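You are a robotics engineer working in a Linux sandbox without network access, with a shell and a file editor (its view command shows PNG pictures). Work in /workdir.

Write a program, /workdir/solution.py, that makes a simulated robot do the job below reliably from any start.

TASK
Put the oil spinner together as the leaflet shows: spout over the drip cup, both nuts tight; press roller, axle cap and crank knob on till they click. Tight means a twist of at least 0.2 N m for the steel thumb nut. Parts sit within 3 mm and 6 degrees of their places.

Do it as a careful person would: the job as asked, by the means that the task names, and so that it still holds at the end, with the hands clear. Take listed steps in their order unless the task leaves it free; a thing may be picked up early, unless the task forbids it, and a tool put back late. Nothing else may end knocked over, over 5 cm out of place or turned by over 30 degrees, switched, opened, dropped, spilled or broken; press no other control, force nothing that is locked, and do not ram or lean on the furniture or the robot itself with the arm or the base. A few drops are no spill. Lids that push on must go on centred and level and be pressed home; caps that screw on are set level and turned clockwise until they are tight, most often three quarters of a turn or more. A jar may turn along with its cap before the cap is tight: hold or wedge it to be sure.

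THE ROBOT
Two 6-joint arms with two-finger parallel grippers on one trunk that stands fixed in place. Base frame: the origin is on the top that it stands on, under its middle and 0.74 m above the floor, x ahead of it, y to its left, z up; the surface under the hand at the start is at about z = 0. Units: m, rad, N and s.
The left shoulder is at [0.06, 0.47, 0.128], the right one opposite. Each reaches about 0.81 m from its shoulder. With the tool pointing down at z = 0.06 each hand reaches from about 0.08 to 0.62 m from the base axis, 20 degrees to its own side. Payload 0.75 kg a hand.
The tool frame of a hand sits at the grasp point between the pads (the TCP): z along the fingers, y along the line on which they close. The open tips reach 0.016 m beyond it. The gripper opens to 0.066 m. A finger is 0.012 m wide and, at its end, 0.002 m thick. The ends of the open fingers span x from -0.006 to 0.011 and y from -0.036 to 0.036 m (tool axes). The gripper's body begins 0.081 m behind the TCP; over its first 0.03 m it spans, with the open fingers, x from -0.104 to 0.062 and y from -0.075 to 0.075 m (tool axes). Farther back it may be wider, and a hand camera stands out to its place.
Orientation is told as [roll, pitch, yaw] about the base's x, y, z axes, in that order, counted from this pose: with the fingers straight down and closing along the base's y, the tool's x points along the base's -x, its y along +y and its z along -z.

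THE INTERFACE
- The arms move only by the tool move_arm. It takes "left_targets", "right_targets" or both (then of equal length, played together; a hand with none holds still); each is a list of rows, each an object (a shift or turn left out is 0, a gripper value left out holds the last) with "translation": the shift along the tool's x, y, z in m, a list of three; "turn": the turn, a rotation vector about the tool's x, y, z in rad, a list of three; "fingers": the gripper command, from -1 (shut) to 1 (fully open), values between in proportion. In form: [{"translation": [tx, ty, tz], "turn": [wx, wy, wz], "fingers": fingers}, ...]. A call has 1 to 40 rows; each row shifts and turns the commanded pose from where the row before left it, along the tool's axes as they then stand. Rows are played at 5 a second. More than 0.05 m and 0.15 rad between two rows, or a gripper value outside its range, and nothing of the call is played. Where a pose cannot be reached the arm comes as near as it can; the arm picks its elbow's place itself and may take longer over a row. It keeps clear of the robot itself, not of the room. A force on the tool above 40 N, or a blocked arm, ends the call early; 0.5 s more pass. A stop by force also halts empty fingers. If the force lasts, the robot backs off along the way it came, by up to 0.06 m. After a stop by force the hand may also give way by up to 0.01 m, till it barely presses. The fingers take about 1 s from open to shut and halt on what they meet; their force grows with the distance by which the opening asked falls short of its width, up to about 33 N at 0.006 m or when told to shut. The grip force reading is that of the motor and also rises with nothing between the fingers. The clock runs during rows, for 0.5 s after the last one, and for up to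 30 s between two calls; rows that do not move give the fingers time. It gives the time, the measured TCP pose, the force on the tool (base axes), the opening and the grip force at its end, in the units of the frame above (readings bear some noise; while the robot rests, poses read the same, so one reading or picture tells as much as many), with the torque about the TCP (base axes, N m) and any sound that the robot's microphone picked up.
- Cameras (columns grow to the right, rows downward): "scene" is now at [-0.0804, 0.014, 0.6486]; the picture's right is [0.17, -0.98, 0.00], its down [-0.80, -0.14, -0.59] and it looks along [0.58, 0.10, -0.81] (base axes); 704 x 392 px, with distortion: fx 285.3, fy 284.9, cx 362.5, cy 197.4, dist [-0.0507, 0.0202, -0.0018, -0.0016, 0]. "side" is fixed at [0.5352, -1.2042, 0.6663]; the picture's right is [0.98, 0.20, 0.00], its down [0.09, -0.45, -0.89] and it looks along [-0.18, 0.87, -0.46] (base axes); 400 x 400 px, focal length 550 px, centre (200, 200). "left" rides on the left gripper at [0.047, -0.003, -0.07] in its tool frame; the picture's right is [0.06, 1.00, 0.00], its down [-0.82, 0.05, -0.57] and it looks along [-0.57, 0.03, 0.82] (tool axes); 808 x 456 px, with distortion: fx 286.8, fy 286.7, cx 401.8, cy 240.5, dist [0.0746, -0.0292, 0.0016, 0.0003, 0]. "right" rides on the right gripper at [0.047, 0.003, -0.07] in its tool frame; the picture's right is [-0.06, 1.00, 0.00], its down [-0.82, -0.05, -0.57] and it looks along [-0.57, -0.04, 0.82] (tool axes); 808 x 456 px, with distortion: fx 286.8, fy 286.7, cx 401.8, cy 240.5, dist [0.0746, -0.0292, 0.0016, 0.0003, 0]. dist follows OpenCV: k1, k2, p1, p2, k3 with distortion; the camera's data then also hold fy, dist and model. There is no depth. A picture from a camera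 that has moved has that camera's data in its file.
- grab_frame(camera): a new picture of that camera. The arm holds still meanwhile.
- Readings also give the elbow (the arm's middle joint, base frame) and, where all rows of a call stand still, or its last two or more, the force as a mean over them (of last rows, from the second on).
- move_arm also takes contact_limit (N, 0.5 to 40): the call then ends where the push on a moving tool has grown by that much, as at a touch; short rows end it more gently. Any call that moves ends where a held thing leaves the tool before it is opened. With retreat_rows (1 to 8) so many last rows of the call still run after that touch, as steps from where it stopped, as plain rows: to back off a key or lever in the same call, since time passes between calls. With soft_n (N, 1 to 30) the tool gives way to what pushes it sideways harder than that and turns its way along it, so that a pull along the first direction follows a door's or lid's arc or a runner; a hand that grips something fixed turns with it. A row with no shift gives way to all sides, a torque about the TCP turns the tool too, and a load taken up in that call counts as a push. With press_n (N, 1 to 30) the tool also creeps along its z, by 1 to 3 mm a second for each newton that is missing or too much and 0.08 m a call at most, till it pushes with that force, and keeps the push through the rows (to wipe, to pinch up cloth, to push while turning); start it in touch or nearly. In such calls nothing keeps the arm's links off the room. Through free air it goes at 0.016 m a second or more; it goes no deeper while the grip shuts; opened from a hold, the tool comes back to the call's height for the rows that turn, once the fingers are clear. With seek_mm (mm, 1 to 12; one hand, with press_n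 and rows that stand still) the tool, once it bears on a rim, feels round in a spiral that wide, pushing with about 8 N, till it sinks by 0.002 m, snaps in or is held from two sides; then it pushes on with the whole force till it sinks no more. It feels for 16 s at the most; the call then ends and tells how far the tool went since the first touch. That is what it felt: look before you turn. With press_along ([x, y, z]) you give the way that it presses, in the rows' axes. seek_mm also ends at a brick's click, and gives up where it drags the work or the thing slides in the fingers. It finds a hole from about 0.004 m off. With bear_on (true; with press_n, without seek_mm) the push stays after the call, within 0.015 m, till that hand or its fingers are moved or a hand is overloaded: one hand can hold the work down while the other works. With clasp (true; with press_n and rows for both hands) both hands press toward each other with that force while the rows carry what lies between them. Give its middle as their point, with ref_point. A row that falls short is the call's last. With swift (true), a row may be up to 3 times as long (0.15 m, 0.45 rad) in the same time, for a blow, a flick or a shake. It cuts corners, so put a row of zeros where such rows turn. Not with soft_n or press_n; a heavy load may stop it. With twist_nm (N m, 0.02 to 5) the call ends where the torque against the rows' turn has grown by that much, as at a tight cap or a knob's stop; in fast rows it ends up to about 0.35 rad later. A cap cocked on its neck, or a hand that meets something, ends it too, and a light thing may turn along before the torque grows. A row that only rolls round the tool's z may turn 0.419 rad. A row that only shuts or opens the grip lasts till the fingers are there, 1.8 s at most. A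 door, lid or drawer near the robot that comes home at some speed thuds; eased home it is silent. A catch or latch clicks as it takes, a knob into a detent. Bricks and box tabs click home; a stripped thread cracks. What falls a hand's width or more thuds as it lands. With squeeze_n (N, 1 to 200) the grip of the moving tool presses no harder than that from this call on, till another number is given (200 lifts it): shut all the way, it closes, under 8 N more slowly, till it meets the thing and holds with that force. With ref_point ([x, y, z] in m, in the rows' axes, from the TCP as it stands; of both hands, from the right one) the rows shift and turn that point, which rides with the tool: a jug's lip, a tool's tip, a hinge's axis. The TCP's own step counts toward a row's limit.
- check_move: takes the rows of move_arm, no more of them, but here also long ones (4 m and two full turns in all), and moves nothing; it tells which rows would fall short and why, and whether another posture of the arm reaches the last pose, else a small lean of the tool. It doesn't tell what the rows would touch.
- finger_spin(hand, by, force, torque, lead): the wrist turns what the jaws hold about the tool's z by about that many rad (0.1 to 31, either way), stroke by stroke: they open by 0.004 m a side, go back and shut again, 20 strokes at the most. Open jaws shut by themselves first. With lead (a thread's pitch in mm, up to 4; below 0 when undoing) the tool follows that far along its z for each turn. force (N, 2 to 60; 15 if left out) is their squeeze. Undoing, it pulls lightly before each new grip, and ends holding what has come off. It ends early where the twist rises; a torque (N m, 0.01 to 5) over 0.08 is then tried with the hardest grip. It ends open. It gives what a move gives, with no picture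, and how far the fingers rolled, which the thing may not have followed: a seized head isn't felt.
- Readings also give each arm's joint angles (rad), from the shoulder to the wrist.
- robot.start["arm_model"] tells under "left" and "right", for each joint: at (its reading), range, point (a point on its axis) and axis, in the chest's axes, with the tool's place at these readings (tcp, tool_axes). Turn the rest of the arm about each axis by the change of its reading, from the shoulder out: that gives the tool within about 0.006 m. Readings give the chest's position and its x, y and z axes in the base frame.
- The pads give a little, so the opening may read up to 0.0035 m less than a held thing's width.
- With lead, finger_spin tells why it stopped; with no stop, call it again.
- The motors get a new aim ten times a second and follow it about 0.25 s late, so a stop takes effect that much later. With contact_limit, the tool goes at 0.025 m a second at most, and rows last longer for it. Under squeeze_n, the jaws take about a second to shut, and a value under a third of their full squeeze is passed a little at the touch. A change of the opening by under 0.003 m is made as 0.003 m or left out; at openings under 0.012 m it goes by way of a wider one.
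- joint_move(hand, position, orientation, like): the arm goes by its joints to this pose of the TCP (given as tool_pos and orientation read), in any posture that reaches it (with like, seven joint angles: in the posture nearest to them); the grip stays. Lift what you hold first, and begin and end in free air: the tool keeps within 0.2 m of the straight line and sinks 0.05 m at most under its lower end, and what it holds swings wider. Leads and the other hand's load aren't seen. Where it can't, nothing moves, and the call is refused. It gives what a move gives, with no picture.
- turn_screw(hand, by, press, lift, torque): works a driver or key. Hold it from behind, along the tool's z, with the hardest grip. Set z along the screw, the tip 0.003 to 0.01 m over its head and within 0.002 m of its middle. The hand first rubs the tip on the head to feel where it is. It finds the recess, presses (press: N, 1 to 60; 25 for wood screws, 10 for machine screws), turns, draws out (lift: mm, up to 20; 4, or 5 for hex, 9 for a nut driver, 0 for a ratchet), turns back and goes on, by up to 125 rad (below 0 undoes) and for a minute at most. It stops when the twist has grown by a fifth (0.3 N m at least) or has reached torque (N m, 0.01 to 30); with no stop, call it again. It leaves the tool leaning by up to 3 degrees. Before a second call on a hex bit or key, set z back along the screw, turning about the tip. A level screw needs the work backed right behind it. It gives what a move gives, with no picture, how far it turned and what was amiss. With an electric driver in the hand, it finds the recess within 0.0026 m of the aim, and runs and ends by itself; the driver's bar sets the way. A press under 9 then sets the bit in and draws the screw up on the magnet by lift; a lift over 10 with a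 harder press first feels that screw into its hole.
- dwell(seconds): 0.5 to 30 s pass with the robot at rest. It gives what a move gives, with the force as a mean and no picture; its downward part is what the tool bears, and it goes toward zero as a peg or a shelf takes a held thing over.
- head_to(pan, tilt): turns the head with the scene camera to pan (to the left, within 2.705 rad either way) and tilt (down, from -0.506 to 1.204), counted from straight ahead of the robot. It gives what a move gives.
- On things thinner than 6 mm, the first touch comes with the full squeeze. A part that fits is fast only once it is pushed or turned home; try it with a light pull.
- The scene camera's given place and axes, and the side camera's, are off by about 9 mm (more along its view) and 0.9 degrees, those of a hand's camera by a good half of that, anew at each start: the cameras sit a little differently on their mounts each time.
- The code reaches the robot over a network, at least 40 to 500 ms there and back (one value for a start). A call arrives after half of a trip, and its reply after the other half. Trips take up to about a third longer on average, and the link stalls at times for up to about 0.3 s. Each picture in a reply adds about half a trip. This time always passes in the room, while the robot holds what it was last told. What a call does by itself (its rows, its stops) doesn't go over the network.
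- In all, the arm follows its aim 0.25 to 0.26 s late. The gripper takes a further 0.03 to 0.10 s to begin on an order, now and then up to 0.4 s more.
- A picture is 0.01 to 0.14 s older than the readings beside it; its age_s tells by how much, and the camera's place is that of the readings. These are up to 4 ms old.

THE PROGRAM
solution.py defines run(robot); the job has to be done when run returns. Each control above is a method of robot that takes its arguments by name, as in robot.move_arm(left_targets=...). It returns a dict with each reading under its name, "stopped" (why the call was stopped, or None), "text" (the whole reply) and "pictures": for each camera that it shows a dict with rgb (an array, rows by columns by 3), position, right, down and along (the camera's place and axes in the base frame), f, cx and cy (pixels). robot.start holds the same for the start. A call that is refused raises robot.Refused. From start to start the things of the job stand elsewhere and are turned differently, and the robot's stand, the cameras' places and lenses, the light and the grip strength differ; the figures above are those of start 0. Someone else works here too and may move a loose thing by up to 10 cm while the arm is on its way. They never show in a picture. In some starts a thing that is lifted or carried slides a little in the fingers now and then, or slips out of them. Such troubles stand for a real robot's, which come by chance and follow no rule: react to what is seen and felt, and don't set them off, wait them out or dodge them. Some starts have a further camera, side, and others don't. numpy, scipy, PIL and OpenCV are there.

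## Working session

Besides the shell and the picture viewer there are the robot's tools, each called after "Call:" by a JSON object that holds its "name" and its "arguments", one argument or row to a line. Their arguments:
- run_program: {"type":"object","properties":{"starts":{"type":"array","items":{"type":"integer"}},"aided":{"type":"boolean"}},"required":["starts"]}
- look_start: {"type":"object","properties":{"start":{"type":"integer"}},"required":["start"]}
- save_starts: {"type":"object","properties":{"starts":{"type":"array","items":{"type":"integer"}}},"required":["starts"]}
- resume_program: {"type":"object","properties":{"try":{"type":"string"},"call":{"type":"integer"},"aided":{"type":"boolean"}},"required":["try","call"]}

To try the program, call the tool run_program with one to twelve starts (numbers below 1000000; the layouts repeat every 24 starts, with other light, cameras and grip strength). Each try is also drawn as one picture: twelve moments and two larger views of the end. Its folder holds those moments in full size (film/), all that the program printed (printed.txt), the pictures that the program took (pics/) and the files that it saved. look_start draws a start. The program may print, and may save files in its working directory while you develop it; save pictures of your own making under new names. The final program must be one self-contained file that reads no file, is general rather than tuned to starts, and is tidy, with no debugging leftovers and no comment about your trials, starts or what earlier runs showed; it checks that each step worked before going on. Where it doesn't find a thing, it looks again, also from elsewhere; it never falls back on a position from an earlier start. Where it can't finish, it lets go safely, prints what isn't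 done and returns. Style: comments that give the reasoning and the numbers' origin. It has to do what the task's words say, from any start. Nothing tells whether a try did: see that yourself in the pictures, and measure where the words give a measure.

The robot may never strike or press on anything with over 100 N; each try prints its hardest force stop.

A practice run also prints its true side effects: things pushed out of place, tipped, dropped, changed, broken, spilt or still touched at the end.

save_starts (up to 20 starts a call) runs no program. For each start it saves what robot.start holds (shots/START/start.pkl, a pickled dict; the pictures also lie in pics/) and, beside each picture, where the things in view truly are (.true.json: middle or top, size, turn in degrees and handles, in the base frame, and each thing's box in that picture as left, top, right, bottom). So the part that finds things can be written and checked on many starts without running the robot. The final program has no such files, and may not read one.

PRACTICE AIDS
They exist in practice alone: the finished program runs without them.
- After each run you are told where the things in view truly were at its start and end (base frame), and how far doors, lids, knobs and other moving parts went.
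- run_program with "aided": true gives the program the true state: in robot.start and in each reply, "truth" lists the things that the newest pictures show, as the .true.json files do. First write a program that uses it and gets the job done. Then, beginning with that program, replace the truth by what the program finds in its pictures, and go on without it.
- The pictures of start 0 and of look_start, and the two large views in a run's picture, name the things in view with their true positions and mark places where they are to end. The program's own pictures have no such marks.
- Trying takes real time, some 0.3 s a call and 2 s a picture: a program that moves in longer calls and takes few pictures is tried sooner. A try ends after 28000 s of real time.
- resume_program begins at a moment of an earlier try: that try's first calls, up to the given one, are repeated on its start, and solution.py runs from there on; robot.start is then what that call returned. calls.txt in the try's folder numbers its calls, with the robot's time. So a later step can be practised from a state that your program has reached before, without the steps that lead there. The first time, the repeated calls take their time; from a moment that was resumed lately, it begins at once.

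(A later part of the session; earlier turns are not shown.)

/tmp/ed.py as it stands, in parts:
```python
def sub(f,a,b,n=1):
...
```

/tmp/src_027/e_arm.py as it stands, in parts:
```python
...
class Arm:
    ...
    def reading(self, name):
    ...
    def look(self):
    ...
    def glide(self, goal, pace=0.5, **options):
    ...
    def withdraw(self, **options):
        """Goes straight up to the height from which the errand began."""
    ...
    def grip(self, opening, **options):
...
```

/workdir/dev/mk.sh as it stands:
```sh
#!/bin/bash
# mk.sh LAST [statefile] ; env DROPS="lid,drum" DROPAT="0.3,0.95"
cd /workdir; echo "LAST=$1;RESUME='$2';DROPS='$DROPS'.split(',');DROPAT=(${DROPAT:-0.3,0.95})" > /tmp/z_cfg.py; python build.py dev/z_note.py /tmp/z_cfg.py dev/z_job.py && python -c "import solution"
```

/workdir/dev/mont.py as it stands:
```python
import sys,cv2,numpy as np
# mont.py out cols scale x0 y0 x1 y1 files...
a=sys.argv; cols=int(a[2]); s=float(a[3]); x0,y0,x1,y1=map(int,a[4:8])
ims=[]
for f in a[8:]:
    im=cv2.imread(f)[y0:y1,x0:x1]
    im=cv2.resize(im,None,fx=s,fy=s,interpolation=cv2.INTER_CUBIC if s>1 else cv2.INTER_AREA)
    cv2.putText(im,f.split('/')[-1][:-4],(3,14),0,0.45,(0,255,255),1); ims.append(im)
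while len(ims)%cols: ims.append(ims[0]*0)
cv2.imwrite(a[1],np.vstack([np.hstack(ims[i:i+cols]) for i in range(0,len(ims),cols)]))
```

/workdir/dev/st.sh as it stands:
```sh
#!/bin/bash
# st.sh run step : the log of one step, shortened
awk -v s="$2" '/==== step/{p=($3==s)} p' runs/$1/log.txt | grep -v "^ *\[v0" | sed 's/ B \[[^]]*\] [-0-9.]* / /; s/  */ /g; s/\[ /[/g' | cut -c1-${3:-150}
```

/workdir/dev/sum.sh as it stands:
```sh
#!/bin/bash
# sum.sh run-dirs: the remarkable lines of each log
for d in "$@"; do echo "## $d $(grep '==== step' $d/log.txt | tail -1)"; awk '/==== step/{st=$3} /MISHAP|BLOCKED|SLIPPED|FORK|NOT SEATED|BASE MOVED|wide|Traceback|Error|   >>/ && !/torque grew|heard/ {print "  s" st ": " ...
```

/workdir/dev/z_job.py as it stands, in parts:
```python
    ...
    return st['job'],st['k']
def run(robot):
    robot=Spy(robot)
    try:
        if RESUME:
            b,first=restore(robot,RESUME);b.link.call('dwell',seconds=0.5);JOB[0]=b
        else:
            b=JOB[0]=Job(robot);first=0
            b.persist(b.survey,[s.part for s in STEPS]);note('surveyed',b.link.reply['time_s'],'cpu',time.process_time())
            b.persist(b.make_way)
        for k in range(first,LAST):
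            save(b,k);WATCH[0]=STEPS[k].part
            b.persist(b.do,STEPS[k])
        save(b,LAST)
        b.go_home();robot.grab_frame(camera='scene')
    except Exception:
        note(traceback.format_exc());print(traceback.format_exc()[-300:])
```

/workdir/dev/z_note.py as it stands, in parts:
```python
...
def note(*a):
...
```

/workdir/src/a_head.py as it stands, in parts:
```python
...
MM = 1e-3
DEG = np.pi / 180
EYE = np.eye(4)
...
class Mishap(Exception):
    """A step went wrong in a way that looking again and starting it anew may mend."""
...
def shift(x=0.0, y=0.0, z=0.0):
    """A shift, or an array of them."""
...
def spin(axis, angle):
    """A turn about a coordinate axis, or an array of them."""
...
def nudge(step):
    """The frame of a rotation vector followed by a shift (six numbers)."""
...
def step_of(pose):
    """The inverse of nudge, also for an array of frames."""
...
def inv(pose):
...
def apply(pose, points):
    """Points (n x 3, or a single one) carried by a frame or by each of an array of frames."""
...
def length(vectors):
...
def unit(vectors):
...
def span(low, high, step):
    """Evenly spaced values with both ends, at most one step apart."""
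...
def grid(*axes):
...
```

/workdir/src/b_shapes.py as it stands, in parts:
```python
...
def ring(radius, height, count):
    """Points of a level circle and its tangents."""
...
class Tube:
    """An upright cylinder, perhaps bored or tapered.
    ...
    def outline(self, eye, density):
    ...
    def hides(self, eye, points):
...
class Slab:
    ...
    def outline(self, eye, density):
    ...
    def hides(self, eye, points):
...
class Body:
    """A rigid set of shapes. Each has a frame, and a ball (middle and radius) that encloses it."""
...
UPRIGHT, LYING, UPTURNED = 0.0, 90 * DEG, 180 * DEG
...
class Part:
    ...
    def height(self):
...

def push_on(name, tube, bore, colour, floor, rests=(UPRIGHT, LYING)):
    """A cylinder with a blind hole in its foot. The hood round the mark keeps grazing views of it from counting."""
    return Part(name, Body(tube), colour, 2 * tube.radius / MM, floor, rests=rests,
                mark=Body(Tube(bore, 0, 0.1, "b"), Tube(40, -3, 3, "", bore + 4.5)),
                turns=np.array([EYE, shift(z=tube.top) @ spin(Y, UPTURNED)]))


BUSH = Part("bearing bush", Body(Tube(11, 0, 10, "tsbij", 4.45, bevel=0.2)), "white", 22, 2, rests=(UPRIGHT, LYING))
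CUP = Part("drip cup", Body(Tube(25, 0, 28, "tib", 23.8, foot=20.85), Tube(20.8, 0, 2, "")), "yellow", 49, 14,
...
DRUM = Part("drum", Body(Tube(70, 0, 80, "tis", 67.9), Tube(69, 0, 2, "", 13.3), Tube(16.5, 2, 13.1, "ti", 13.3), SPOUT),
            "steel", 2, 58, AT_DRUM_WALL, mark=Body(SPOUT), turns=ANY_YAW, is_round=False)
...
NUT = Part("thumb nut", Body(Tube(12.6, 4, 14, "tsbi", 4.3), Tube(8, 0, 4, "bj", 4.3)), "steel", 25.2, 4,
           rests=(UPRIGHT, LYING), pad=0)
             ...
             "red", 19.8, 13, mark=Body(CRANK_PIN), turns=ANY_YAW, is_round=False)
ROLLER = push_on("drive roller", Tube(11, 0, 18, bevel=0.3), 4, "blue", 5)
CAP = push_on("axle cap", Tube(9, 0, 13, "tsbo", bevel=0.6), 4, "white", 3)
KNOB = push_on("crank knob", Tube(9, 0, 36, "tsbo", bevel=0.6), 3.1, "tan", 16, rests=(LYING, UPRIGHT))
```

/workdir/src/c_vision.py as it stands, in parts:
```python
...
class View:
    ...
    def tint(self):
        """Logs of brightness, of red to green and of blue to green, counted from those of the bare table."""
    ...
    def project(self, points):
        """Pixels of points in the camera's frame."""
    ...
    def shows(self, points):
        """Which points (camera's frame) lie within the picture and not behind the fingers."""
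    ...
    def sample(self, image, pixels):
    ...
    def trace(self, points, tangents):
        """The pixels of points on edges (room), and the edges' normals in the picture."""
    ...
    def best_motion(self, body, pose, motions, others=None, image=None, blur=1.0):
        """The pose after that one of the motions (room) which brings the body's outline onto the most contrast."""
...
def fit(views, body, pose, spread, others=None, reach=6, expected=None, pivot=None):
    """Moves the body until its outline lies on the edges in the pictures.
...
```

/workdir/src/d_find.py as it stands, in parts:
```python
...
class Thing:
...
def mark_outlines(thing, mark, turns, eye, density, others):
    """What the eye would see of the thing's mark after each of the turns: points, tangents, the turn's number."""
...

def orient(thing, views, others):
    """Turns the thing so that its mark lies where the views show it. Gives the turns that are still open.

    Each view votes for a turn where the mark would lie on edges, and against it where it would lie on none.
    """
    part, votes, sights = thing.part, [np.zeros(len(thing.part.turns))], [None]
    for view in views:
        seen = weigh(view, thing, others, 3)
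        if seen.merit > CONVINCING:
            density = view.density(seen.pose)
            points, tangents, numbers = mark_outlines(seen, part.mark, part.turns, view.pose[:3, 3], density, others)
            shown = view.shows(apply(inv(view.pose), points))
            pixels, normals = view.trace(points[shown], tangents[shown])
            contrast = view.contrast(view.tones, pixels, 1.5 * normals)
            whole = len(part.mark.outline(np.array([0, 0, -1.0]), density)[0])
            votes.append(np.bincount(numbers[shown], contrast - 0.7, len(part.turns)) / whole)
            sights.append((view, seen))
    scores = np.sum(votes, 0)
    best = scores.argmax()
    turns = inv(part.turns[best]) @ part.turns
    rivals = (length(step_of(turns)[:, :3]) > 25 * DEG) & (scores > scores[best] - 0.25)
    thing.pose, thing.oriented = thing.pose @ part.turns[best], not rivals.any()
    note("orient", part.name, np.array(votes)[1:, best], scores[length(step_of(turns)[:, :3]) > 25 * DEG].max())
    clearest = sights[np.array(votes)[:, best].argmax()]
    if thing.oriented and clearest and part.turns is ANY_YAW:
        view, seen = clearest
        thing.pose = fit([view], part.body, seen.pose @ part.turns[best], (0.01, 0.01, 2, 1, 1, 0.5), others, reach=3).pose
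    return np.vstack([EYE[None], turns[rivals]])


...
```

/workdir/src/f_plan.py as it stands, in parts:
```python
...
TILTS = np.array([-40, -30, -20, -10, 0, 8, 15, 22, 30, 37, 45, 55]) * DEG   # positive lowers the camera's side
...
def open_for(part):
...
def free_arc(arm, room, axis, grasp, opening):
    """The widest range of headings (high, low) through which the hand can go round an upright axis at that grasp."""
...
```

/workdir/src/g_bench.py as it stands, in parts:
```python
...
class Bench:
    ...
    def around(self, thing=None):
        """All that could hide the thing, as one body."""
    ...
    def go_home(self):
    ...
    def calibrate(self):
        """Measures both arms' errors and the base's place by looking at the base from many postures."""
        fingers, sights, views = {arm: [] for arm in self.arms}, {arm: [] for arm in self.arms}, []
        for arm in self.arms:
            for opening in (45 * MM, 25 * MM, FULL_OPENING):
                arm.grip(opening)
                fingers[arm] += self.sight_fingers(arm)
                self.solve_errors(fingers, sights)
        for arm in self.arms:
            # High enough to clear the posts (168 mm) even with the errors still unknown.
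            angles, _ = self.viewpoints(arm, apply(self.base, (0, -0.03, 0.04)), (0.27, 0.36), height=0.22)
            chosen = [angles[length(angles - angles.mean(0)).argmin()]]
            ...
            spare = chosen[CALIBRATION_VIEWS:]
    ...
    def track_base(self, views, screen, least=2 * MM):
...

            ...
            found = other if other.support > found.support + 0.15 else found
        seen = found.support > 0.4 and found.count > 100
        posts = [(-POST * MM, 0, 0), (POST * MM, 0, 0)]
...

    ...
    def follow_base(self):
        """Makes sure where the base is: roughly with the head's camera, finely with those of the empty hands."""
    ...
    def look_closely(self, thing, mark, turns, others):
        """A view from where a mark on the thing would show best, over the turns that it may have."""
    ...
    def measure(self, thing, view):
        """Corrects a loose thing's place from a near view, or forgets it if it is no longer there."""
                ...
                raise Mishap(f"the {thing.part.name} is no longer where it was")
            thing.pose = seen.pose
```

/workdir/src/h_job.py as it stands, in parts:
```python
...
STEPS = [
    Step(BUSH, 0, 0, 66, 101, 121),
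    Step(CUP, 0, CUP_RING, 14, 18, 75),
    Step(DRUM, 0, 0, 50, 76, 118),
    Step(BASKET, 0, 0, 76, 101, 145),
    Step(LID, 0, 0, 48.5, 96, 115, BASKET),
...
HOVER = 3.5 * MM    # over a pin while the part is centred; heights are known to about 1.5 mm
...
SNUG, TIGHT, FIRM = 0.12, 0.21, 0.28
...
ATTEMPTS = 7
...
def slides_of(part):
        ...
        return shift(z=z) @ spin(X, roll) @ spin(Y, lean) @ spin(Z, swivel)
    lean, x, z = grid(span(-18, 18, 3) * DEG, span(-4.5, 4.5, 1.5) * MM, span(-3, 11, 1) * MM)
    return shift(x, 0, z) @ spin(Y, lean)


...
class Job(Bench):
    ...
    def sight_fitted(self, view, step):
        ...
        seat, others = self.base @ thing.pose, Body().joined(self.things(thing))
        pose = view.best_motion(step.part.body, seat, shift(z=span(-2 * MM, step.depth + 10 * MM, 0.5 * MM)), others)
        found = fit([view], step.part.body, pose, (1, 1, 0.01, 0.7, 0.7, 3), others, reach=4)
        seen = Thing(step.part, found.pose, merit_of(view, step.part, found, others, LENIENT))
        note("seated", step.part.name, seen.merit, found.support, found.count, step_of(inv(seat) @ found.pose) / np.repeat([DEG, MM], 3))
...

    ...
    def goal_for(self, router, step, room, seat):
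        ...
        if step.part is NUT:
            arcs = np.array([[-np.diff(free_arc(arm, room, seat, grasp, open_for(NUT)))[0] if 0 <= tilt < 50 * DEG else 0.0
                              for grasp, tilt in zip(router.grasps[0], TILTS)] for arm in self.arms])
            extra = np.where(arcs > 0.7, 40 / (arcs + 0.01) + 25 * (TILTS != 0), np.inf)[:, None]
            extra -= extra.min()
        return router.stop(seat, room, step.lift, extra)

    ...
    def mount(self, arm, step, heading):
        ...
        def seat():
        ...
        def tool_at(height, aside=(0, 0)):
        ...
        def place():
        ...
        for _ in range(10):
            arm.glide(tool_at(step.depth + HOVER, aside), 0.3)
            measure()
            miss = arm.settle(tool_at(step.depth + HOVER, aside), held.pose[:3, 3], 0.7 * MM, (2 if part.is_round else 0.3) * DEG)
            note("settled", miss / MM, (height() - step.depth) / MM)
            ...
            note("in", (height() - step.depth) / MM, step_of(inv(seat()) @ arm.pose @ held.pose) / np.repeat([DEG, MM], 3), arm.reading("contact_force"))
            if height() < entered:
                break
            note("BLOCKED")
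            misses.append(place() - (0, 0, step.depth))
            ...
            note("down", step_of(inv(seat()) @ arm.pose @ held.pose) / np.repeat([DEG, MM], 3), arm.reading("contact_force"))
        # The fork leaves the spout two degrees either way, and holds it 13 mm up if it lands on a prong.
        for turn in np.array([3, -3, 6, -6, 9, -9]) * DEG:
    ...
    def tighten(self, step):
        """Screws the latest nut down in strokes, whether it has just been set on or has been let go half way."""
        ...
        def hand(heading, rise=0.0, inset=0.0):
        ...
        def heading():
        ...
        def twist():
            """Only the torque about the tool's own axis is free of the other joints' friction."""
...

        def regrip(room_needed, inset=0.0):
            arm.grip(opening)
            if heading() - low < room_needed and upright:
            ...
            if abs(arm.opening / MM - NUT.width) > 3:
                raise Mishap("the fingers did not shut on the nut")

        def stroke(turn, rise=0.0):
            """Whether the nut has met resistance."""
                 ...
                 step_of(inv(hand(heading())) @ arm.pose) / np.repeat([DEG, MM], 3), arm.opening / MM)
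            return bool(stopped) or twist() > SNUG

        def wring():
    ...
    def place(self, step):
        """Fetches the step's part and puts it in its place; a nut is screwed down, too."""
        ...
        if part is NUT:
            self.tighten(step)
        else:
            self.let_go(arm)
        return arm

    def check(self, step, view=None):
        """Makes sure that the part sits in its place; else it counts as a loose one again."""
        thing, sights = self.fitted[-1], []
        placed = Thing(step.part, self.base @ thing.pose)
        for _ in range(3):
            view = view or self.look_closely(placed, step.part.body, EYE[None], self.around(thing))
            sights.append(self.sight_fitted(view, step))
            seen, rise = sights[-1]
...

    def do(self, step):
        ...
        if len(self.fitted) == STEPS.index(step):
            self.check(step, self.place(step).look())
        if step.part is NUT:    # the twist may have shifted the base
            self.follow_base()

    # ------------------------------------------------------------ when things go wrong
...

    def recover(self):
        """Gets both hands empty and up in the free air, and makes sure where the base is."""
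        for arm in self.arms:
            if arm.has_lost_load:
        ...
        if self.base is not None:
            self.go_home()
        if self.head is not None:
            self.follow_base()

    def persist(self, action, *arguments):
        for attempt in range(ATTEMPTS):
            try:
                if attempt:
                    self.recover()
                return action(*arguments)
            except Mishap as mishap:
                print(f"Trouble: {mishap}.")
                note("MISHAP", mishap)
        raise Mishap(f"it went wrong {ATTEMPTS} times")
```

```bash
cd /workdir; dev/st.sh 028_start2 0 130 | grep  "^in\|^down\|MISH\|SLIP\| T \|seated" | head -32;  dev/st.sh 028_start2 1 130 | grep  "^in\|^down\|MISH\|SLIP\| T \|seated\|^base\|move" | head -24; grep -h "wring" runs/028_start[234]/log.txt | awk '{printf "%s ", $3} END {print ""}'
```

```text
 T [388. -210. 5.] tilt 0 yaw -52.00 [0.0, 0.01] inhand err [-1.65 0.52 -0.09]
 T [1. 3. 118.] tilt 1 yaw 202.00 [0.113, 0.123] inhand err [0.3 -0.27 -0.31]
 T [0. 2. 106.] tilt 0 yaw 202.00 [0.101, 0.112] inhand err [0.83 -0.37 -0.84]
SLIPPED
in -3.15 [0.59 1.06 0.34 -3.19 1.87 31.85] [4.8, 12.4, 15.1]
 T [0. 3. 108.] tilt 37 yaw 199.00 [0.096, 0.12] inhand err [1.08 -0.61 -0.02]
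in -4.76 [0.26 0.24 0.28 -2.72 1.01 30.24] [1.5, 7.6, 16.0]
 T [-1. 2. 110.] tilt 40 yaw 199.00 [0.097, 0.122] inhand err [1.03 -0.51 0.77]
in -4.65 [0.3 0.78 0.17 -2.97 1.3 30.35] [4.2, 12.4, 16.2]
 T [0. 2. 112.] tilt 42 yaw 199.00 [0.099, 0.124] inhand err [1.06 -0.9 1.07]
SLIPPED
in -5.21 [0.22 0.51 0.05 -2.71 2.46 29.79] [6.6, 14.4, 15.4]
 T [-1. 2. 109.] tilt 45 yaw 199.00 [0.096, 0.123] inhand err [-0.07 -0.32 0.31]
in -0.51 [0.33 1.13 -0.03 -2.54 2.71 34.49] [9.4, 20.0, 4.0]
 T [-1. 0. 112.] tilt 46 yaw 199.00 [0.099, 0.126] inhand err [0.2 -0.53 0.11]
in 2.28 [0.33 1.13 -0.31 -1.63 2.02 37.28] [10.7, 22.1, 5.4]
 T [-1. 0. 112.] tilt 46 yaw 199.00 [0.099, 0.125] inhand err [0.33 0.18 0.82]
in -4.71 [0.51 0.94 -0.13 -2.53 2.53 30.29] [4.7, 6.6, 8.4]
 T [0. 0. 112.] tilt 46 yaw 199.00 [0.099, 0.125] inhand err [-0.12 0.19 0.82]
SLIPPED
in 2.46 [0.67 1.46 0.03 -2.79 2.33 37.46] [5.8, 8.8, 13.2]
 T [0. -3. 113.] tilt 47 yaw 200.00 [0.1, 0.127] inhand err [-2.53 -0.45 1.8 ]
in 4.55 [0.58 1.38 0.14 -1.8 0.28 39.55] [3.9, 7.9, 17.7]
 T [2. -2. 113.] tilt 47 yaw 199.00 [0.1, 0.127] inhand err [-2.57 -1.06 2. ]
in 4.43 [0.39 1.33 -0.1 -0.31 -0.22 39.43] [4.0, 12.7, 20.7]
MISHAP the bearing bush does not go onto its pin
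 T [-69. -292. 64.] tilt 47 yaw -55.00 [0.05, 0.077] inhand err [0.98 -2.92 2.64]
SLIPPED
 T [-66. -290. 5.] tilt 0 yaw -61.00 [0.0, 0.01] inhand err [-0.02 1.55 -0.1 ]
 T [2. -3. 126.] tilt 0 yaw -47.00 [0.121, 0.132] inhand err [-1. -0.11 0.29]
 T [-2. 1. 109.] tilt 0 yaw -47.00 [0.104, 0.114] inhand err [0.13 0.3 0.59]
in -8.61 [-0.28 -0.18 -0.19 0.3 0.04 26.39] [2.1, -2.9, 5.9]
move drip cup right True 8.00
 T [193. -154. 14.] tilt 0 yaw 104.00 [0.0, 0.028] inhand err [0.03 -0.08 0.1 ]
 T [1. -106. 88.] tilt 1 yaw 58.00 [0.074, 0.103] inhand err [0.86 -0.63 0.06]
base 0.70 325 [0.02 -0.28 -0.28 0.62] 0.42
 T [1. -108. 34.] tilt 1 yaw 58.00 [0.019, 0.048] inhand err [0.82 -0.36 0.14]
base 0.73 384 [-0.06 -0.44 -0.15 0.69] 0.52
in -3.93 [0.02 -0.05 -0.01 0.01 1.34 0.07] [0.2, 3.8, 8.1]
 T [-0. -107. 28.] tilt 0 yaw 58.00 [0.014, 0.042] 
base 0.74 505 [-0. -0.29 -0.34 0.55] 0.46
seated drip cup 0.48 0.50 259 [-0.58 -0.39 0. -0.53 -0.39 4.09]
 T [-0. -107. 28.] tilt 0 yaw 58.00 [0.014, 0.042] 
base 0.73 422 [0.13 -0.62 -0.24 0.41] 0.79
seated drip cup 0.51 0.53 250 [-0.5 -0.89 -0. -0.45 -0.02 3.93]
 T [-0. -107. 28.] tilt 0 yaw 58.00 [0.014, 0.042] 
base 0.79 590 [0.04 -0.15 -0.39 0.19] 0.49
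seated drip cup 0.50 0.53 250 [-0.5 -0.19 0. 0.36 -0.14 4.32]
MISHAP the drip cup does not sit in its place
 T [-0. -107. 28.] tilt 0 yaw 58.00 [0.014, 0.042] 
move drip cup left True -0.50
 T [-0. -107. 28.] tilt 0 yaw 58.00 [0.014, 0.042] 
 T [-0. -107. 28.] tilt 0 yaw 58.00 [0.014, 0.042] 
 T [-1. -107. 28.] tilt 0 yaw 59.00 [0.014, 0.043] inhand err [2.04 0.02 -4.04]
 T [-0. -106. 86.] tilt 1 yaw 59.00 [0.071, 0.101] inhand err [1.22 -0.08 -2.77]
base 0.75 352 [-0.06 0.2 0.47 0.19] 0.61
0.20 0.31 0.29 0.29 0.23 0.32 0.23 0.18 0.15 0.14 0.07 0.04 0.13 0.25 0.25 0.18 0.26 0.21 0.18 0.13 0.09 -0.00 0.05 0.22 0.32 
```

```bash
cd /workdir; dev/st.sh 028_start2 1 130 >/dev/null; awk '/==== step/{p=($3==1)} p' runs/028_start2/log.txt | grep -A1 "^seated" | grep -o "v0[0-9_]*" | head -4 | sed 's|^|runs/028_start2/|; s|$|.jpg|' | xargs python dev/mont.py /tmp/m.jpg 2 1.6 380 60 860 380; grep -h "^seated drip" runs/02[5-8]*/log.txt | awk '{print $4,$5,$6,$NF}' | tr '\n' ';'
```

```text
0.72 0.72 216 0.23];0.53 0.55 265 2.94];0.69 0.69 215 0.94];0.71 0.71 205 0.74];0.38 0.40 215 1.36];0.51 0.53 258 3.51];0.57 0.58 245 2.08];0.51 0.53 254 2.99];0.48 0.50 259 4.09];0.51 0.53 250 3.93];0.50 0.53 250 4.32];0.59 0.59 207 ];0.69 0.69 203 0.74];0.56 0.56 209 1.25];
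```

View /tmp/m.jpg

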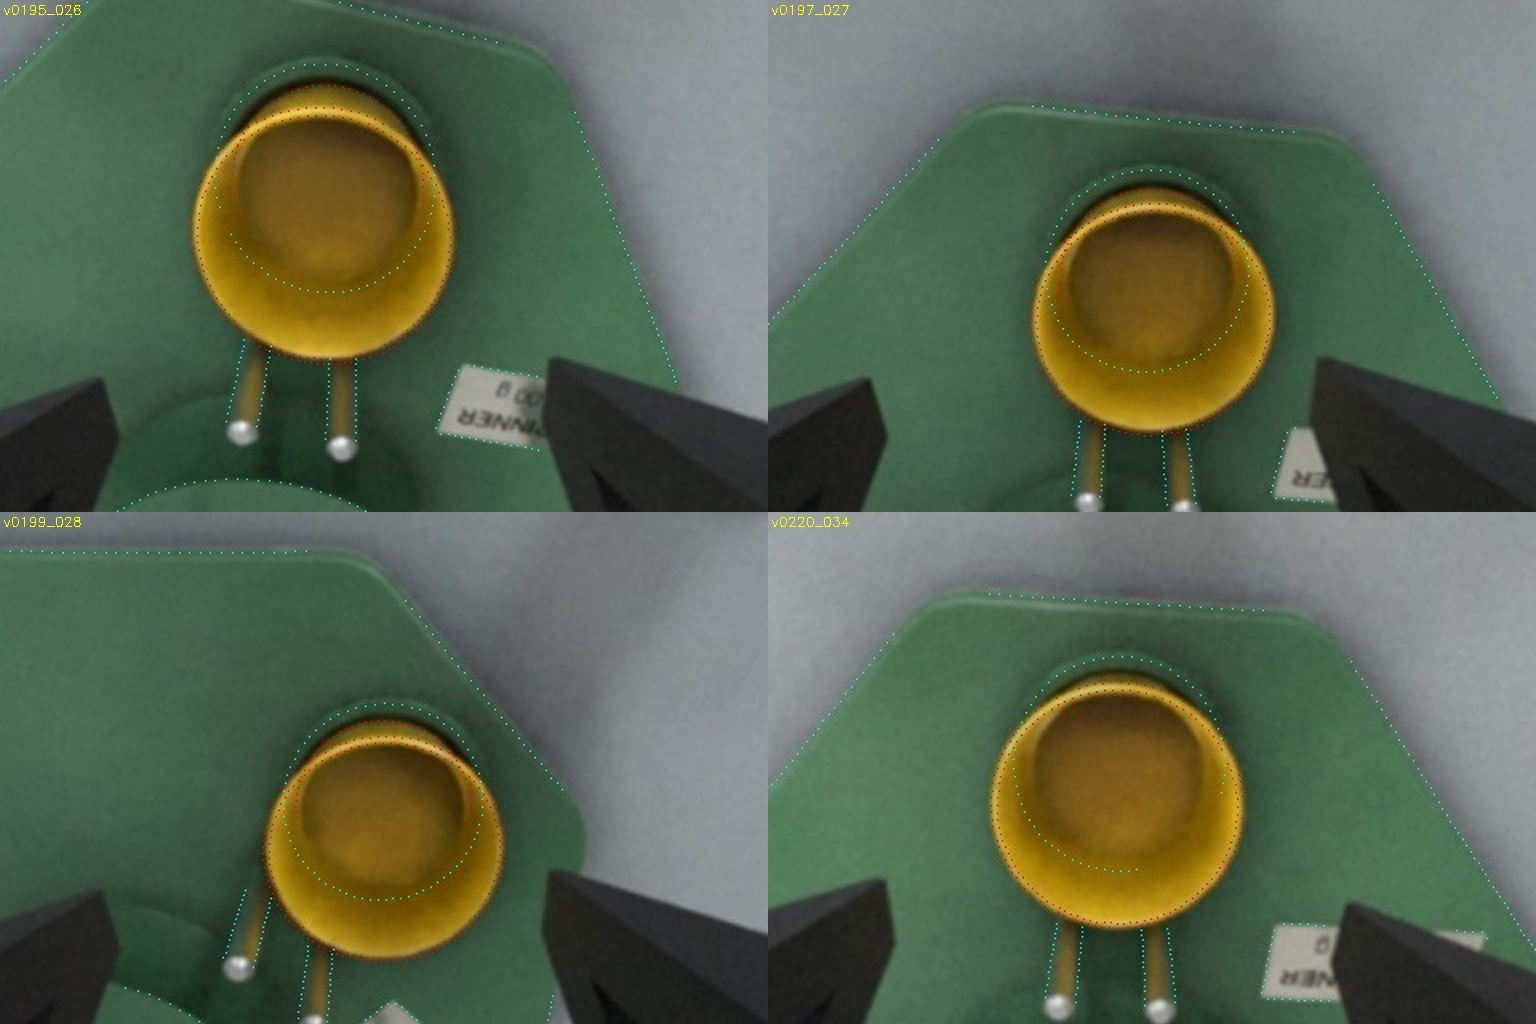

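```bash
cd /workdir; cp -r src /tmp/src_028; cat > /tmp/e1.py <<'E'
import sys;sys.path.insert(0,'/tmp')
from ed import sub
# --- hole test
sub('src/b_shapes.py','''

def push_on(name, tube, bore, colour, floor, rests=(UPRIGHT, LYING)):
    """A cylinder with a blind hole in its foot. The hood round the mark keeps grazing views of it from counting."""
    return Part(name, Body(tube), colour, 2 * tube.radius / MM, floor, rests=rests,
                mark=Body(Tube(bore, 0, 0.1, "b"), Tube(40, -3, 3, "", bore + 4.5)),
                turns=np.array([EYE, shift(z=tube.top) @ spin(Y, UPTURNED)]))
''','''HOLE = Body(Tube(3.5, 0, 0.1, "b"), Tube(40, -3, 3, "", 8))    # the hood keeps grazing views from counting


def push_on(name, tube, colour, floor, rests=(UPRIGHT, LYING)):
    """A cylinder with a blind hole in its foot."""
    return Part(name, Body(tube), colour, 2 * tube.radius / MM, floor, rests=rests, mark=HOLE,
                turns=np.array([EYE, shift(z=tube.top) @ spin(Y, UPTURNED)]))
''')
sub('src/b_shapes.py','bevel=0.3), 4, "blue"','bevel=0.3), "blue"')
sub('src/b_shapes.py','bevel=0.6), 4, "white"','bevel=0.6), "white"')
sub('src/b_shapes.py','bevel=0.6), 3.1, "tan"','bevel=0.6), "tan"')
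sub('src/d_find.py','''def orient(thing, views, others):
    """Turns the thing so that its mark lies where the views show it. Gives the turns that are still open.

    Each view votes for a turn where the mark would lie on edges, and against it where it would lie on none.
    """
''','''def edge_votes(view, thing, others):
    """For each of the thing's turns: above 0 if its mark would lie on edges, below if it would lie on none."""
    part, density = thing.part, view.density(thing.pose)
    points, tangents, numbers = mark_outlines(thing, part.mark, part.turns, view.pose[:3, 3], density, others)
    shown = view.shows(apply(inv(view.pose), points))
    pixels, normals = view.trace(points[shown], tangents[shown])
    whole = len(part.mark.outline(np.array([0, 0, -1.0]), density)[0])
    return np.bincount(numbers[shown], view.contrast(view.tones, pixels, 1.5 * normals) - 0.7, len(part.turns)) / whole


def hole_votes(view, thing, others):
    """For each end of a push-on part: up to 1 if it is darker in the middle, down to -1 if it is plain.

    The logs of brightness differ by 0.7 and more at a hole, by under 0.1 at a plain end.
    """
    votes, eye = np.zeros(2), view.pose[:3, 3]
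    for end, pose in enumerate(thing.pose @ thing.part.turns):
        points = apply(pose, np.vstack([ring(1.3 * MM, 0, 8)[0], ring(6.2 * MM, 0, 16)[0]]))
        local, facing = apply(inv(view.pose), points), unit(pose[:3, 3] - eye) @ pose[:3, Z]
        if facing > 0.25 and view.shows(local).all() and not others.hides(eye, points).any():
            light = view.sample(view.tint[..., 0], view.project(local))
            width = 7 * MM * facing * view.focal[0] / length(pose[:3, 3] - eye)    # of the hole, in pixels
            votes[end] = min(width / 6, 1) ** 2 * np.clip((np.median(light[8:]) - light[:8].mean()) / 0.15 - 1, -1, 1)
    return votes


def orient(thing, views, others):
    """Turns the thing so that its mark lies where the views show it. Gives the turns that are still open."""
''')
sub('src/d_find.py','''            density = view.density(seen.pose)
            points, tangents, numbers = mark_outlines(seen, part.mark, part.turns, view.pose[:3, 3], density, others)
            shown = view.shows(apply(inv(view.pose), points))
            pixels, normals = view.trace(points[shown], tangents[shown])
            contrast = view.contrast(view.tones, pixels, 1.5 * normals)
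            whole = len(part.mark.outline(np.array([0, 0, -1.0]), density)[0])
            votes.append(np.bincount(numbers[shown], contrast - 0.7, len(part.turns)) / whole)
''','''            votes.append((hole_votes if part.mark is HOLE else edge_votes)(view, seen, others))
''')
sub('src/g_bench.py','''            thing.pose = seen.pose
''','''            thing.pose = seen.pose
            if thing.part.mark is HOLE: note("   hole", hole_votes(view, thing, others))
            if thing.oriented and thing.part.mark is HOLE and np.diff(hole_votes(view, thing, others)) > 0.6:
                thing.pose = thing.pose @ thing.part.turns[1]
                raise Mishap(f"the {thing.part.name} lies the other way round")
''')
# --- base seen
sub('src/g_bench.py','''seen = found.support > 0.4 and found.count > 100''','''seen = found.support > 0.4 and found.support * found.count > 55''')
# --- tilts
sub('src/h_job.py','''            arcs = np.array([[-np.diff(free_arc(arm, room, seat, grasp, open_for(NUT)))[0] if 0 <= tilt < 50 * DEG else 0.0
                              for grasp, tilt in zip(router.grasps[0], TILTS)] for arm in self.arms])
            extra = np.where(arcs > 0.7, 40 / (arcs + 0.01) + 25 * (TILTS != 0), np.inf)[:, None]
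            extra -= extra.min()
''','''            tilts = np.arctan2(-router.grasps[0, :, Z, X], -router.grasps[0, :, Z, Z]).round(6)
            arcs = np.array([[-np.diff(free_arc(arm, room, seat, grasp, open_for(NUT)))[0] if 0 <= tilt < 50 * DEG else 0.0
                              for grasp, tilt in zip(router.grasps[0], tilts)] for arm in self.arms])
            prices = 40 / (arcs + 0.01) + 25 * (tilts != 0)
            extra = np.where(arcs > 0.7, prices - prices.min(), np.inf)[:, None]
''')
# --- slides
sub('src/h_job.py','''    lean, x, z = grid(span(-18, 18, 3) * DEG, span(-4.5, 4.5, 1.5) * MM, span(-3, 11, 1) * MM)
''','''    most = 51 if part.radius < 20 * MM else 18    # a small part may be cocked by a pin that it has landed on
    lean, x, z = grid(span(-most, most, 3) * DEG, span(-4.5, 4.5, 1.5) * MM, span(-3, 11, 1) * MM)
''')
# --- seat check
sub('src/h_job.py','''        pose = view.best_motion(step.part.body, seat, shift(z=span(-2 * MM, step.depth + 10 * MM, 0.5 * MM)), others)
        found = fit([view], step.part.body, pose, (1, 1, 0.01, 0.7, 0.7, 3), others, reach=4)
''','''        higher = view.best_motion(step.part.body, seat, shift(z=span(0, step.depth + 10 * MM, 0.5 * MM)), others)
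        found, other = (fit([view], step.part.body, pose, (1, 1, 0.01, 0.7, 0.7, 1.5), others, reach=4) for pose in (seat, higher))
        note("   heights", found.support, other.support, (inv(seat) @ found.pose)[Z, 3] / MM, (inv(seat) @ other.pose)[Z, 3] / MM)
        found = other if other.support > found.support + 0.08 else found    # it was felt to go down
''')
sub('src/h_job.py','''        placed = Thing(step.part, self.base @ thing.pose)
        for _ in range(3):
            view = view or self.look_closely(placed, step.part.body, EYE[None], self.around(thing))
''','''        for attempt in range(3):
            if attempt == 1:
                self.follow_base()
            placed = Thing(step.part, self.base @ thing.pose)
            view = view or self.look_closely(placed, step.part.body, EYE[None], self.around(thing))
''')
sub('src/h_job.py','''                self.tighten(step)
                self.check(step)
            elif''','''                self.tighten(step)
            elif''')
sub('src/h_job.py','''            self.check(step, self.place(step).look())
        if step.part is NUT:    # the twist may have shifted the base
            self.follow_base()
''','''            arm = self.place(step)
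            if step.part is not NUT:    # a nut's twist is proof enough
                self.check(step, arm.look())
''')
sub('src/h_job.py','''                        arm.grip(opening)
                        return arm.withdraw()
''','''                        arm.grip(opening)
                        arm.withdraw()
                        return self.follow_base()    # the twist may have turned it
''')
# --- nut strokes follow the stud
sub('src/h_job.py','''        def regrip(room_needed, inset=0.0):
''','''        def give_way():
            """The nut centres the shut fingers. If that pulls the hand aside, the base is not where it was thought."""
            aside = (inv(hand(heading())) @ arm.pose)[Y, 3]
            self.base = shift(*0.6 * aside * arm.pose[:2, Y]) @ self.base

        def regrip(room_needed, inset=0.0):
''')
sub('src/h_job.py','''                raise Mishap("the fingers did not shut on the nut")
''','''                raise Mishap("the fingers did not shut on the nut")
            give_way()
''')
sub('src/h_job.py','''            return bool(stopped) or twist() > SNUG
''','''            give_way()
            return bool(stopped) or twist() > SNUG
''')
# --- mount
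sub('src/h_job.py','''            arm.glide(tool_at(step.depth + HOVER, aside), 0.3)
            measure()
''','''            arm.glide(tool_at(step.depth + 2 * HOVER, aside), 0.3)    # a long way down may overshoot by 6 mm
            measure()
''')
sub('src/h_job.py','''            if height() < entered:
                break
''','''            if entered < height() < step.depth - 2.5 * MM:    # on the taper, or only trailing: the same push tells
                aside = place()[:2]
                arm.glide(tool_at(height() - 8 * MM, aside), 0.15, free=False)
                note("in2", (height() - step.depth) / MM, step_of(inv(seat()) @ arm.pose @ held.pose) / np.repeat([DEG, MM], 3), arm.reading("contact_force"))
            if height() < entered:
                break
''')
sub('src/h_job.py','''        # The fork leaves''','''        # A part that binds on its pins is worked down by small moves to all sides.
        for way in np.arange(8) * 135 * DEG:
            if part is not DRUM and not step.clicks and height() > 3.5 * MM:
                lean = step_of(inv(seat()) @ arm.pose @ held.pose)[:3]
                wish = nudge(np.r_[-lean, 2 * MM * np.cos(way), 2 * MM * np.sin(way), -2 * MM])
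                arm.glide(seat() @ shift(*aside) @ wish @ inv(held.pose), 0.3, free=False)
                note("JIGGLE", way / DEG, step_of(inv(seat()) @ arm.pose @ held.pose) / np.repeat([DEG, MM], 3), arm.reading("contact_force"))
        # The fork leaves''')
E
python /tmp/e1.py; sed -i 's/MISHAP|BLOCKED/MISHAP|JIGGLE|in2|BLOCKED/' dev/sum.sh; dev/mk.sh 9 /workdir/runs/028_start4/state07.pkl; grep "==== step [78]" runs/028_start[124]/log.txt
```

```text
runs/028_start1/log.txt:==== step 7 call 238 time 441.60 cpu 58.42
runs/028_start1/log.txt:==== step 8 call 284 time 524.20 cpu 62.30
runs/028_start2/log.txt:==== step 7 call 348 time 535.80 cpu 67.01
runs/028_start2/log.txt:==== step 8 call 469 time 746.40 cpu 113.23
runs/028_start4/log.txt:==== step 7 call 247 time 535.40 cpu 74.68
runs/028_start4/log.txt:==== step 8 call 325 time 679.50 cpu 80.63
```

Call:
{"name": "resume_program", "arguments": {
  "try": "028_start4",
  "call": 247,
  "aided": true
}}

```text
start 4: the program ran to its end; ended at 814 s after 122 calls; force stops 0; side effects: none; picture: runs/029_start4/film.png
truly, at the start (base frame, m): spinner base middle [0.234, 0.05, 0.084], turned -90.0 degrees; drip cup middle [0.004, -0.334, 0.014], turned 91.0 degrees; bearing bush middle [0.435, -0.305, 0.005], turned -13.0 degrees; spinner drum middle [0.403, 0.319, 0.04], turned -160.0 degrees; spinner basket middle [0.197, 0.288, 0.048], turned -79.0 degrees; spinner lid middle [0.396, 0.514, 0.011], turned -1.0 degrees; spacer sleeve middle [0.2, -0.347, 0.02], turned 156.0 degrees; spacer sleeve middle [0.036, -0.136, 0.02], turned 101.0 degrees; bridge bar middle [0.365, -0.228, 0.021], turned -98.0 degrees; hand wheel middle [0.238, -0.19, 0.013], turned -25.0 degrees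; steel thumb nut middle [0.277, -0.282, 0.007], turned -49.0 degrees; steel thumb nut middle [0.169, -0.297, 0.007], turned -102.0 degrees; drive roller middle [0.271, -0.333, 0.009], turned 64.0 degrees; axle cap middle [0.062, -0.293, 0.007], turned -26.0 degrees; crank knob middle [0.381, 0.125, 0.009], turned -152.0 degrees; oil spinner leaflet middle [0.534, -0.01, 0.133], turned -90.0 degrees
truly, at the end (base frame, m): spinner base middle [0.234, 0.05, 0.084], turned -90.0 degrees; drip cup middle [0.168, 0.05, 0.028], turned 164.0 degrees; bearing bush middle [0.275, 0.05, 0.071], turned 48.0 degrees; spinner drum middle [0.262, 0.05, 0.09], turned -90.0 degrees; spinner basket middle [0.275, 0.05, 0.124], turned -79.0 degrees; spinner lid middle [0.275, 0.05, 0.135], turned -91.0 degrees; spacer sleeve middle [0.276, -0.062, 0.128], turned -161.0 degrees; spacer sleeve middle [0.275, 0.162, 0.128], turned -167.0 degrees; bridge bar middle [0.275, 0.049, 0.168], turned -90.0 degrees; hand wheel middle [0.238, -0.19, 0.013], turned -25.0 degrees; steel thumb nut middle [0.276, 0.162, 0.165], turned 92.0 degrees; steel thumb nut middle [0.169, -0.297, 0.007], turned -102.0 degrees; drive roller middle [0.271, -0.333, 0.009], turned 64.0 degrees; axle cap middle [0.062, -0.293, 0.007], turned -26.0 degrees; crank knob middle [0.086, 0.178, 0.009], turned -89.0 degrees
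```

```bash
cd /workdir; dev/st.sh 029_start4 7 130 | grep -v "^measure\|^chain\|^spot\|^slip\| rest "; dev/st.sh 029_start4 8 150 | grep  "^stroke\|wring\|^in\|BASE\|^base\|MISH" | cut -c1-130
```

```text
==== step 7 call 248 time 537.40 cpu 0.62
move bridge bar right True 15.00
gripped bridge bar 35.70 26.10
 T [278. 91. 21.] tilt 0 yaw -8.00 [0.0, 0.041] inhand err [1. 0.24 0.63]
grip bridge bar 0.91 244 [0.02 -0.13 -0.13 -0.28 0.02 -0.15] free 0.91 [0.04 -0.01 -0.02 -0. -0.01 0.02]
 T [1. 1. 211.] tilt 0 yaw 0.00 [0.19, 0.231] inhand err [0.14 -0.44 0.27]
base 0.44 16 [0.04 0.11 -0.07 0. ] 0.18
 off [0.25 -0.32 -0.15 1.1 1.95 42.07]
 T [0. 1. 211.] tilt 0 yaw 0.00 [0.19, 0.232] inhand err [0.14 0.56 0.27]
 T [0. 0. 195.] tilt 1 yaw 0.00 [0.173, 0.217] inhand err [-0.08 -0.06 0.1 ]
base 0.53 15 [0.08 0.4 -0.09 -0. ] 0.48
 off [-0.05 -0.73 -0.26 0.64 0.58 26.16]
settled 0.15 2.40
in -12.37 [-0.19 -0.54 -0.2 0.53 0.01 11.63] [9.2, 23.0, 3.5]
down [-0.06 0.44 -0.05 0.26 0.33 4.86] [9.5, 19.4, 5.8]
JIGGLE 0.00 [0.27 0.72 -0.04 0.27 0.25 5.06] [6.1, 11.8, 16.7]
JIGGLE 135.00 [-0.01 -0.25 0.21 -0.5 0.21 4.85] [-8.4, -20.4, -4.2]
JIGGLE 270.00 [0.1 0.66 -0.03 0.75 -0.98 0.35] [11.7, 21.9, 3.1]
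 T [1. 0. 169.] tilt 0 yaw 0.00 [0.148, 0.189] 
base 0.33 27 [-0.07 -0.07 0.46 0.01] 0.61
 heights 0.73 0.73 -0.89 -0.89
seated bridge bar 0.67 0.73 193 [0.16 0.08 -0. 0.38 0.15 -0.89]
base 0.91 108 [-0.14 0.32 -1.02 0.11] 1.33
base 0.98 87 [-0.19 0.36 -1.24 0.19] 1.65
in -3.14 [0.11 -0.05 0.19 0.76 -0.96 -0.54] [5.8, -9.2, 4.9]
stroke 3.00 5.44 0.03 [-0.11, 0.04, 0.08] [0.4, -0.3, 10.9] [-0.19 -0.66 -0. -0.4 -0.31 -0.52] 24.30
stroke 2.38 5.06 0.04 [0.33, 0.25, 0.09] [1.0, -3.3, 4.6] [-0.13 0.06 0. -1.51 -0.33 -0.57] 24.30
stroke 5.36 4.21 0.04 [0.09, 0.04, 0.09] [1.9, -2.3, -0.3] [-0.29 0.66 0. 0.5 -0.52 -1.76] 24.30
stroke 5.37 3.36 0.01 [0.23, 0.07, 0.06] [2.1, -2.0, -3.0] [0.05 0.03 -0. -0.13 0.15 1.03] 24.60
stroke 5.37 2.50 0.04 [0.22, 0.1, 0.09] [0.8, -0.6, 0.5] [0.05 0.26 -0. 0.09 -0.13 0.76] 24.90
stroke 5.37 1.65 0.04 [0.22, 0.23, 0.09] [3.1, -4.1, -0.8] [0.29 0.53 -0. 0.4 -0.28 0.04] 24.30
stroke 5.37 0.79 0.05 [0.07, -0.06, 0.1] [0.3, 0.2, -1.2] [-0.06 0.32 0. 0.24 -0.02 -0.9 ] 24.30
stroke 2.78 0.35 -0.01 [-0.14, -0.2, 0.04] [-2.9, 4.8, -3.3] [-0.28 -0.26 -0. 0.82 -0.04 -1.51] 24.60
stroke 0.49 0.27 0.00 [-0.07, 0.26, 0.05] [2.0, -1.3, 0.2] [-0.4 -0.09 -0. 0.91 0.01 -1.61] 24.30
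stroke 0.49 0.20 -0.04 [-0.13, -0.14, 0.01] [-0.5, 1.4, -0.1] [-0.51 0.19 0. 0.77 -0.31 -1.79] 24.30
stroke 0.49 0.12 0.05 [0.29, 0.31, 0.1] [5.6, -8.6, 3.5] [-0.43 0.45 0. 0.73 -0.28 -1.88] 24.30
stroke 0.49 0.04 -0.01 [0.21, 0.03, 0.04] [2.1, -3.3, 0.1] [-0.18 0.63 0. 0.65 -0.04 -1.88] 24.30
stroke 0.50 0.00 -0.00 [-0.04, -0.18, 0.05] [0.1, -2.4, -0.8] [-0.05 0.71 0. 0.75 -0.18 -1.76] 24.30
stroke 0.49 0.00 0.09 [0.04, 0.25, 0.14] [2.5, -1.1, -0.6] [0.22 0.03 -0. 0.2 -0.1 -0.28] 24.30
stroke 0.45 0.00 stopped in row 6 (left hand): the torque grew by t -0.17 [-0.01, -0.13, -0.12] [-1.2, 1.5, -2.0] [0.28 0.19 -0. 0
 wring 0.05 0.25 [0.18, 0.01, 0.3] [-3.0, 3.1, -10.2] [-0.9 -0.23 -2.67] 24.60
 wring 0.13 0.22 [0.25, 0.09, 0.27] [2.1, -1.8, -5.8] [-1.33 0.11 -2.66] 24.90
 wring 0.06 0.15 [0.18, 0.04, 0.2] [-1.7, -0.2, -6.8] [-0.36 -0.09 -1.32] 24.90
 wring 0.13 0.09 [0.13, -0.03, 0.14] [-2.2, 2.6, -5.7] [-0.8 -0.09 -1.42] 24.90
 wring 0.21 0.08 [0.32, 0.18, 0.13] [2.2, -2.6, -3.3] [-1.29 0.32 -1.63] 24.60
 wring 0.28 0.09 [0.37, 0.11, 0.14] [0.5, -2.3, -3.8] [-1.62 0.38 -1.75] 24.30
 wring 0.35 0.19 [0.26, 0.03, 0.24] [-1.7, 0.3, -7.8] [-1.69 0.34 -1.66] 24.30
 wring 0.41 0.33 [0.2, 0.05, 0.38] [0.6, -1.8, -4.7] [-1.63 0.45 -1.88] 24.60
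```

```bash
cd /workdir; cat > /tmp/e2.py <<'E'
import sys;sys.path.insert(0,'/tmp')
from ed import sub
sub('src/h_job.py','not step.clicks and height() > 3.5 * MM','not step.clicks and height() > 3 * MM')
sub('src/h_job.py','''    def recover(self):
        """Gets both hands empty and up in the free air, and makes sure where the base is."""
''','''    def clear_hands(self):
        """Gets both hands empty and up in the free air."""
''')
sub('src/h_job.py','''            self.go_home()
        if self.head is not None:
            self.follow_base()

    def persist(self, action, *arguments):
        for attempt in range(ATTEMPTS):
            try:
                if attempt:
                    self.recover()
                return action(*arguments)
            except Mishap as mishap:
                print(f"Trouble: {mishap}.")
                note("MISHAP", mishap)
        raise Mishap(f"it went wrong {ATTEMPTS} times")
''','''            self.go_home()

    def persist(self, action, *arguments):
        """Whether the action has worked in the end. After a mishap it begins anew with clear hands."""
        for attempt in range(ATTEMPTS):
            try:
                if attempt:
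                    self.clear_hands()
                if attempt and self.head is not None:
                    self.follow_base()
                action(*arguments)
                return True
            except (Mishap, ValueError, LookupError) as trouble:    # the last two from a picture that shows nothing
                print(f"Trouble: {trouble}.")
                note("MISHAP", trouble, "" if isinstance(trouble, Mishap) else traceback.format_exc())
        return False
''')
open('src/i_run.py','w').write('''def run(robot):
    job, left = Job(robot), list(STEPS)
    if job.persist(job.survey, [step.part for step in STEPS]):
        job.persist(job.make_way)
        while left and job.persist(job.do, left[0]):
            left.pop(0)
    if not job.persist(job.clear_hands):
        print("Not done: the hands could not be brought clear.")
    if left:
        print("Not done:", ", ".join(step.part.name for step in left) + ".")
    else:
        print("The oil spinner is put together.")
''')
sub('dev/z_job.py','''            b.persist(b.survey,[s.part for s in STEPS]);note''','''            assert b.persist(b.survey,[s.part for s in STEPS]);note''')
sub('dev/z_job.py','''            b.persist(b.do,STEPS[k])
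''','''            assert b.persist(b.do,STEPS[k])
''')
sub('dev/z_job.py','b.go_home();robot','b.persist(b.clear_hands);robot')
E
python /tmp/e2.py; cat dev/z_note.py build.py; DROPS="bearing bush,drip cup,drum,basket,lid,spacer sleeve,bridge bar,thumb nut,hand wheel,drive roller,axle cap,crank knob" dev/mk.sh 14
```

```text
import pickle,time,traceback
np.set_printoptions(precision=2,suppress=True,linewidth=200)
LOGF=[]
def note(*a):
    if not LOGF: LOGF.append(open('log.txt','w'))
    print(*[f'{x:.2f}' if isinstance(x,(float,np.floating)) else x for x in a],flush=True,file=LOGF[0])
NAMES={'drip cup':CUP,'bearing bush':BUSH,'spinner drum':DRUM,'spinner basket':BASKET,'spinner lid':LID,'spacer sleeve':SLEEVE,'bridge bar':BAR,'hand wheel':WHEEL,'steel thumb nut':NUT,'drive roller':ROLLER,'axle cap':CAP,'crank knob':KNOB}
def layout(ts):
    things=[];base=leaf=None
    for t in ts:
        P=shift(*t['centre'][:2])@spin(Z,t['yaw']*DEG)
        if t['name']=='spinner base': base=P@shift(y=0.041)
        elif 'leaflet' in t['name']: leaf=P@spin(Z,90*DEG)@shift(-0.0965)
        elif t['name'] in NAMES:
            p=NAMES[t['name']]
            if p is DRUM: P=P@shift(y=0.013)
            things.append(Thing(p,P@p.resting(LYING if p is KNOB else UPRIGHT)))
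    return base,leaf,things

import sys as _sys,types as _types
if __name__ not in _sys.modules or _sys.modules[__name__].__dict__ is not globals():
    class _M(_types.ModuleType):
        def __getattr__(s,n): return globals()[n]
    _sys.modules[__name__]=_M(__name__)
import glob,sys
# build.py [devfile ...]: concatenates src/[a-y]_*.py (+ dev files) into solution.py
parts=[open(f).read() for f in sorted(glob.glob('/workdir/src/[a-y]_*.py'))]+[open(f).read() for f in sys.argv[1:]]
open('/workdir/solution.py','w').write(''.join(parts).rstrip('\n')+'\n')
```

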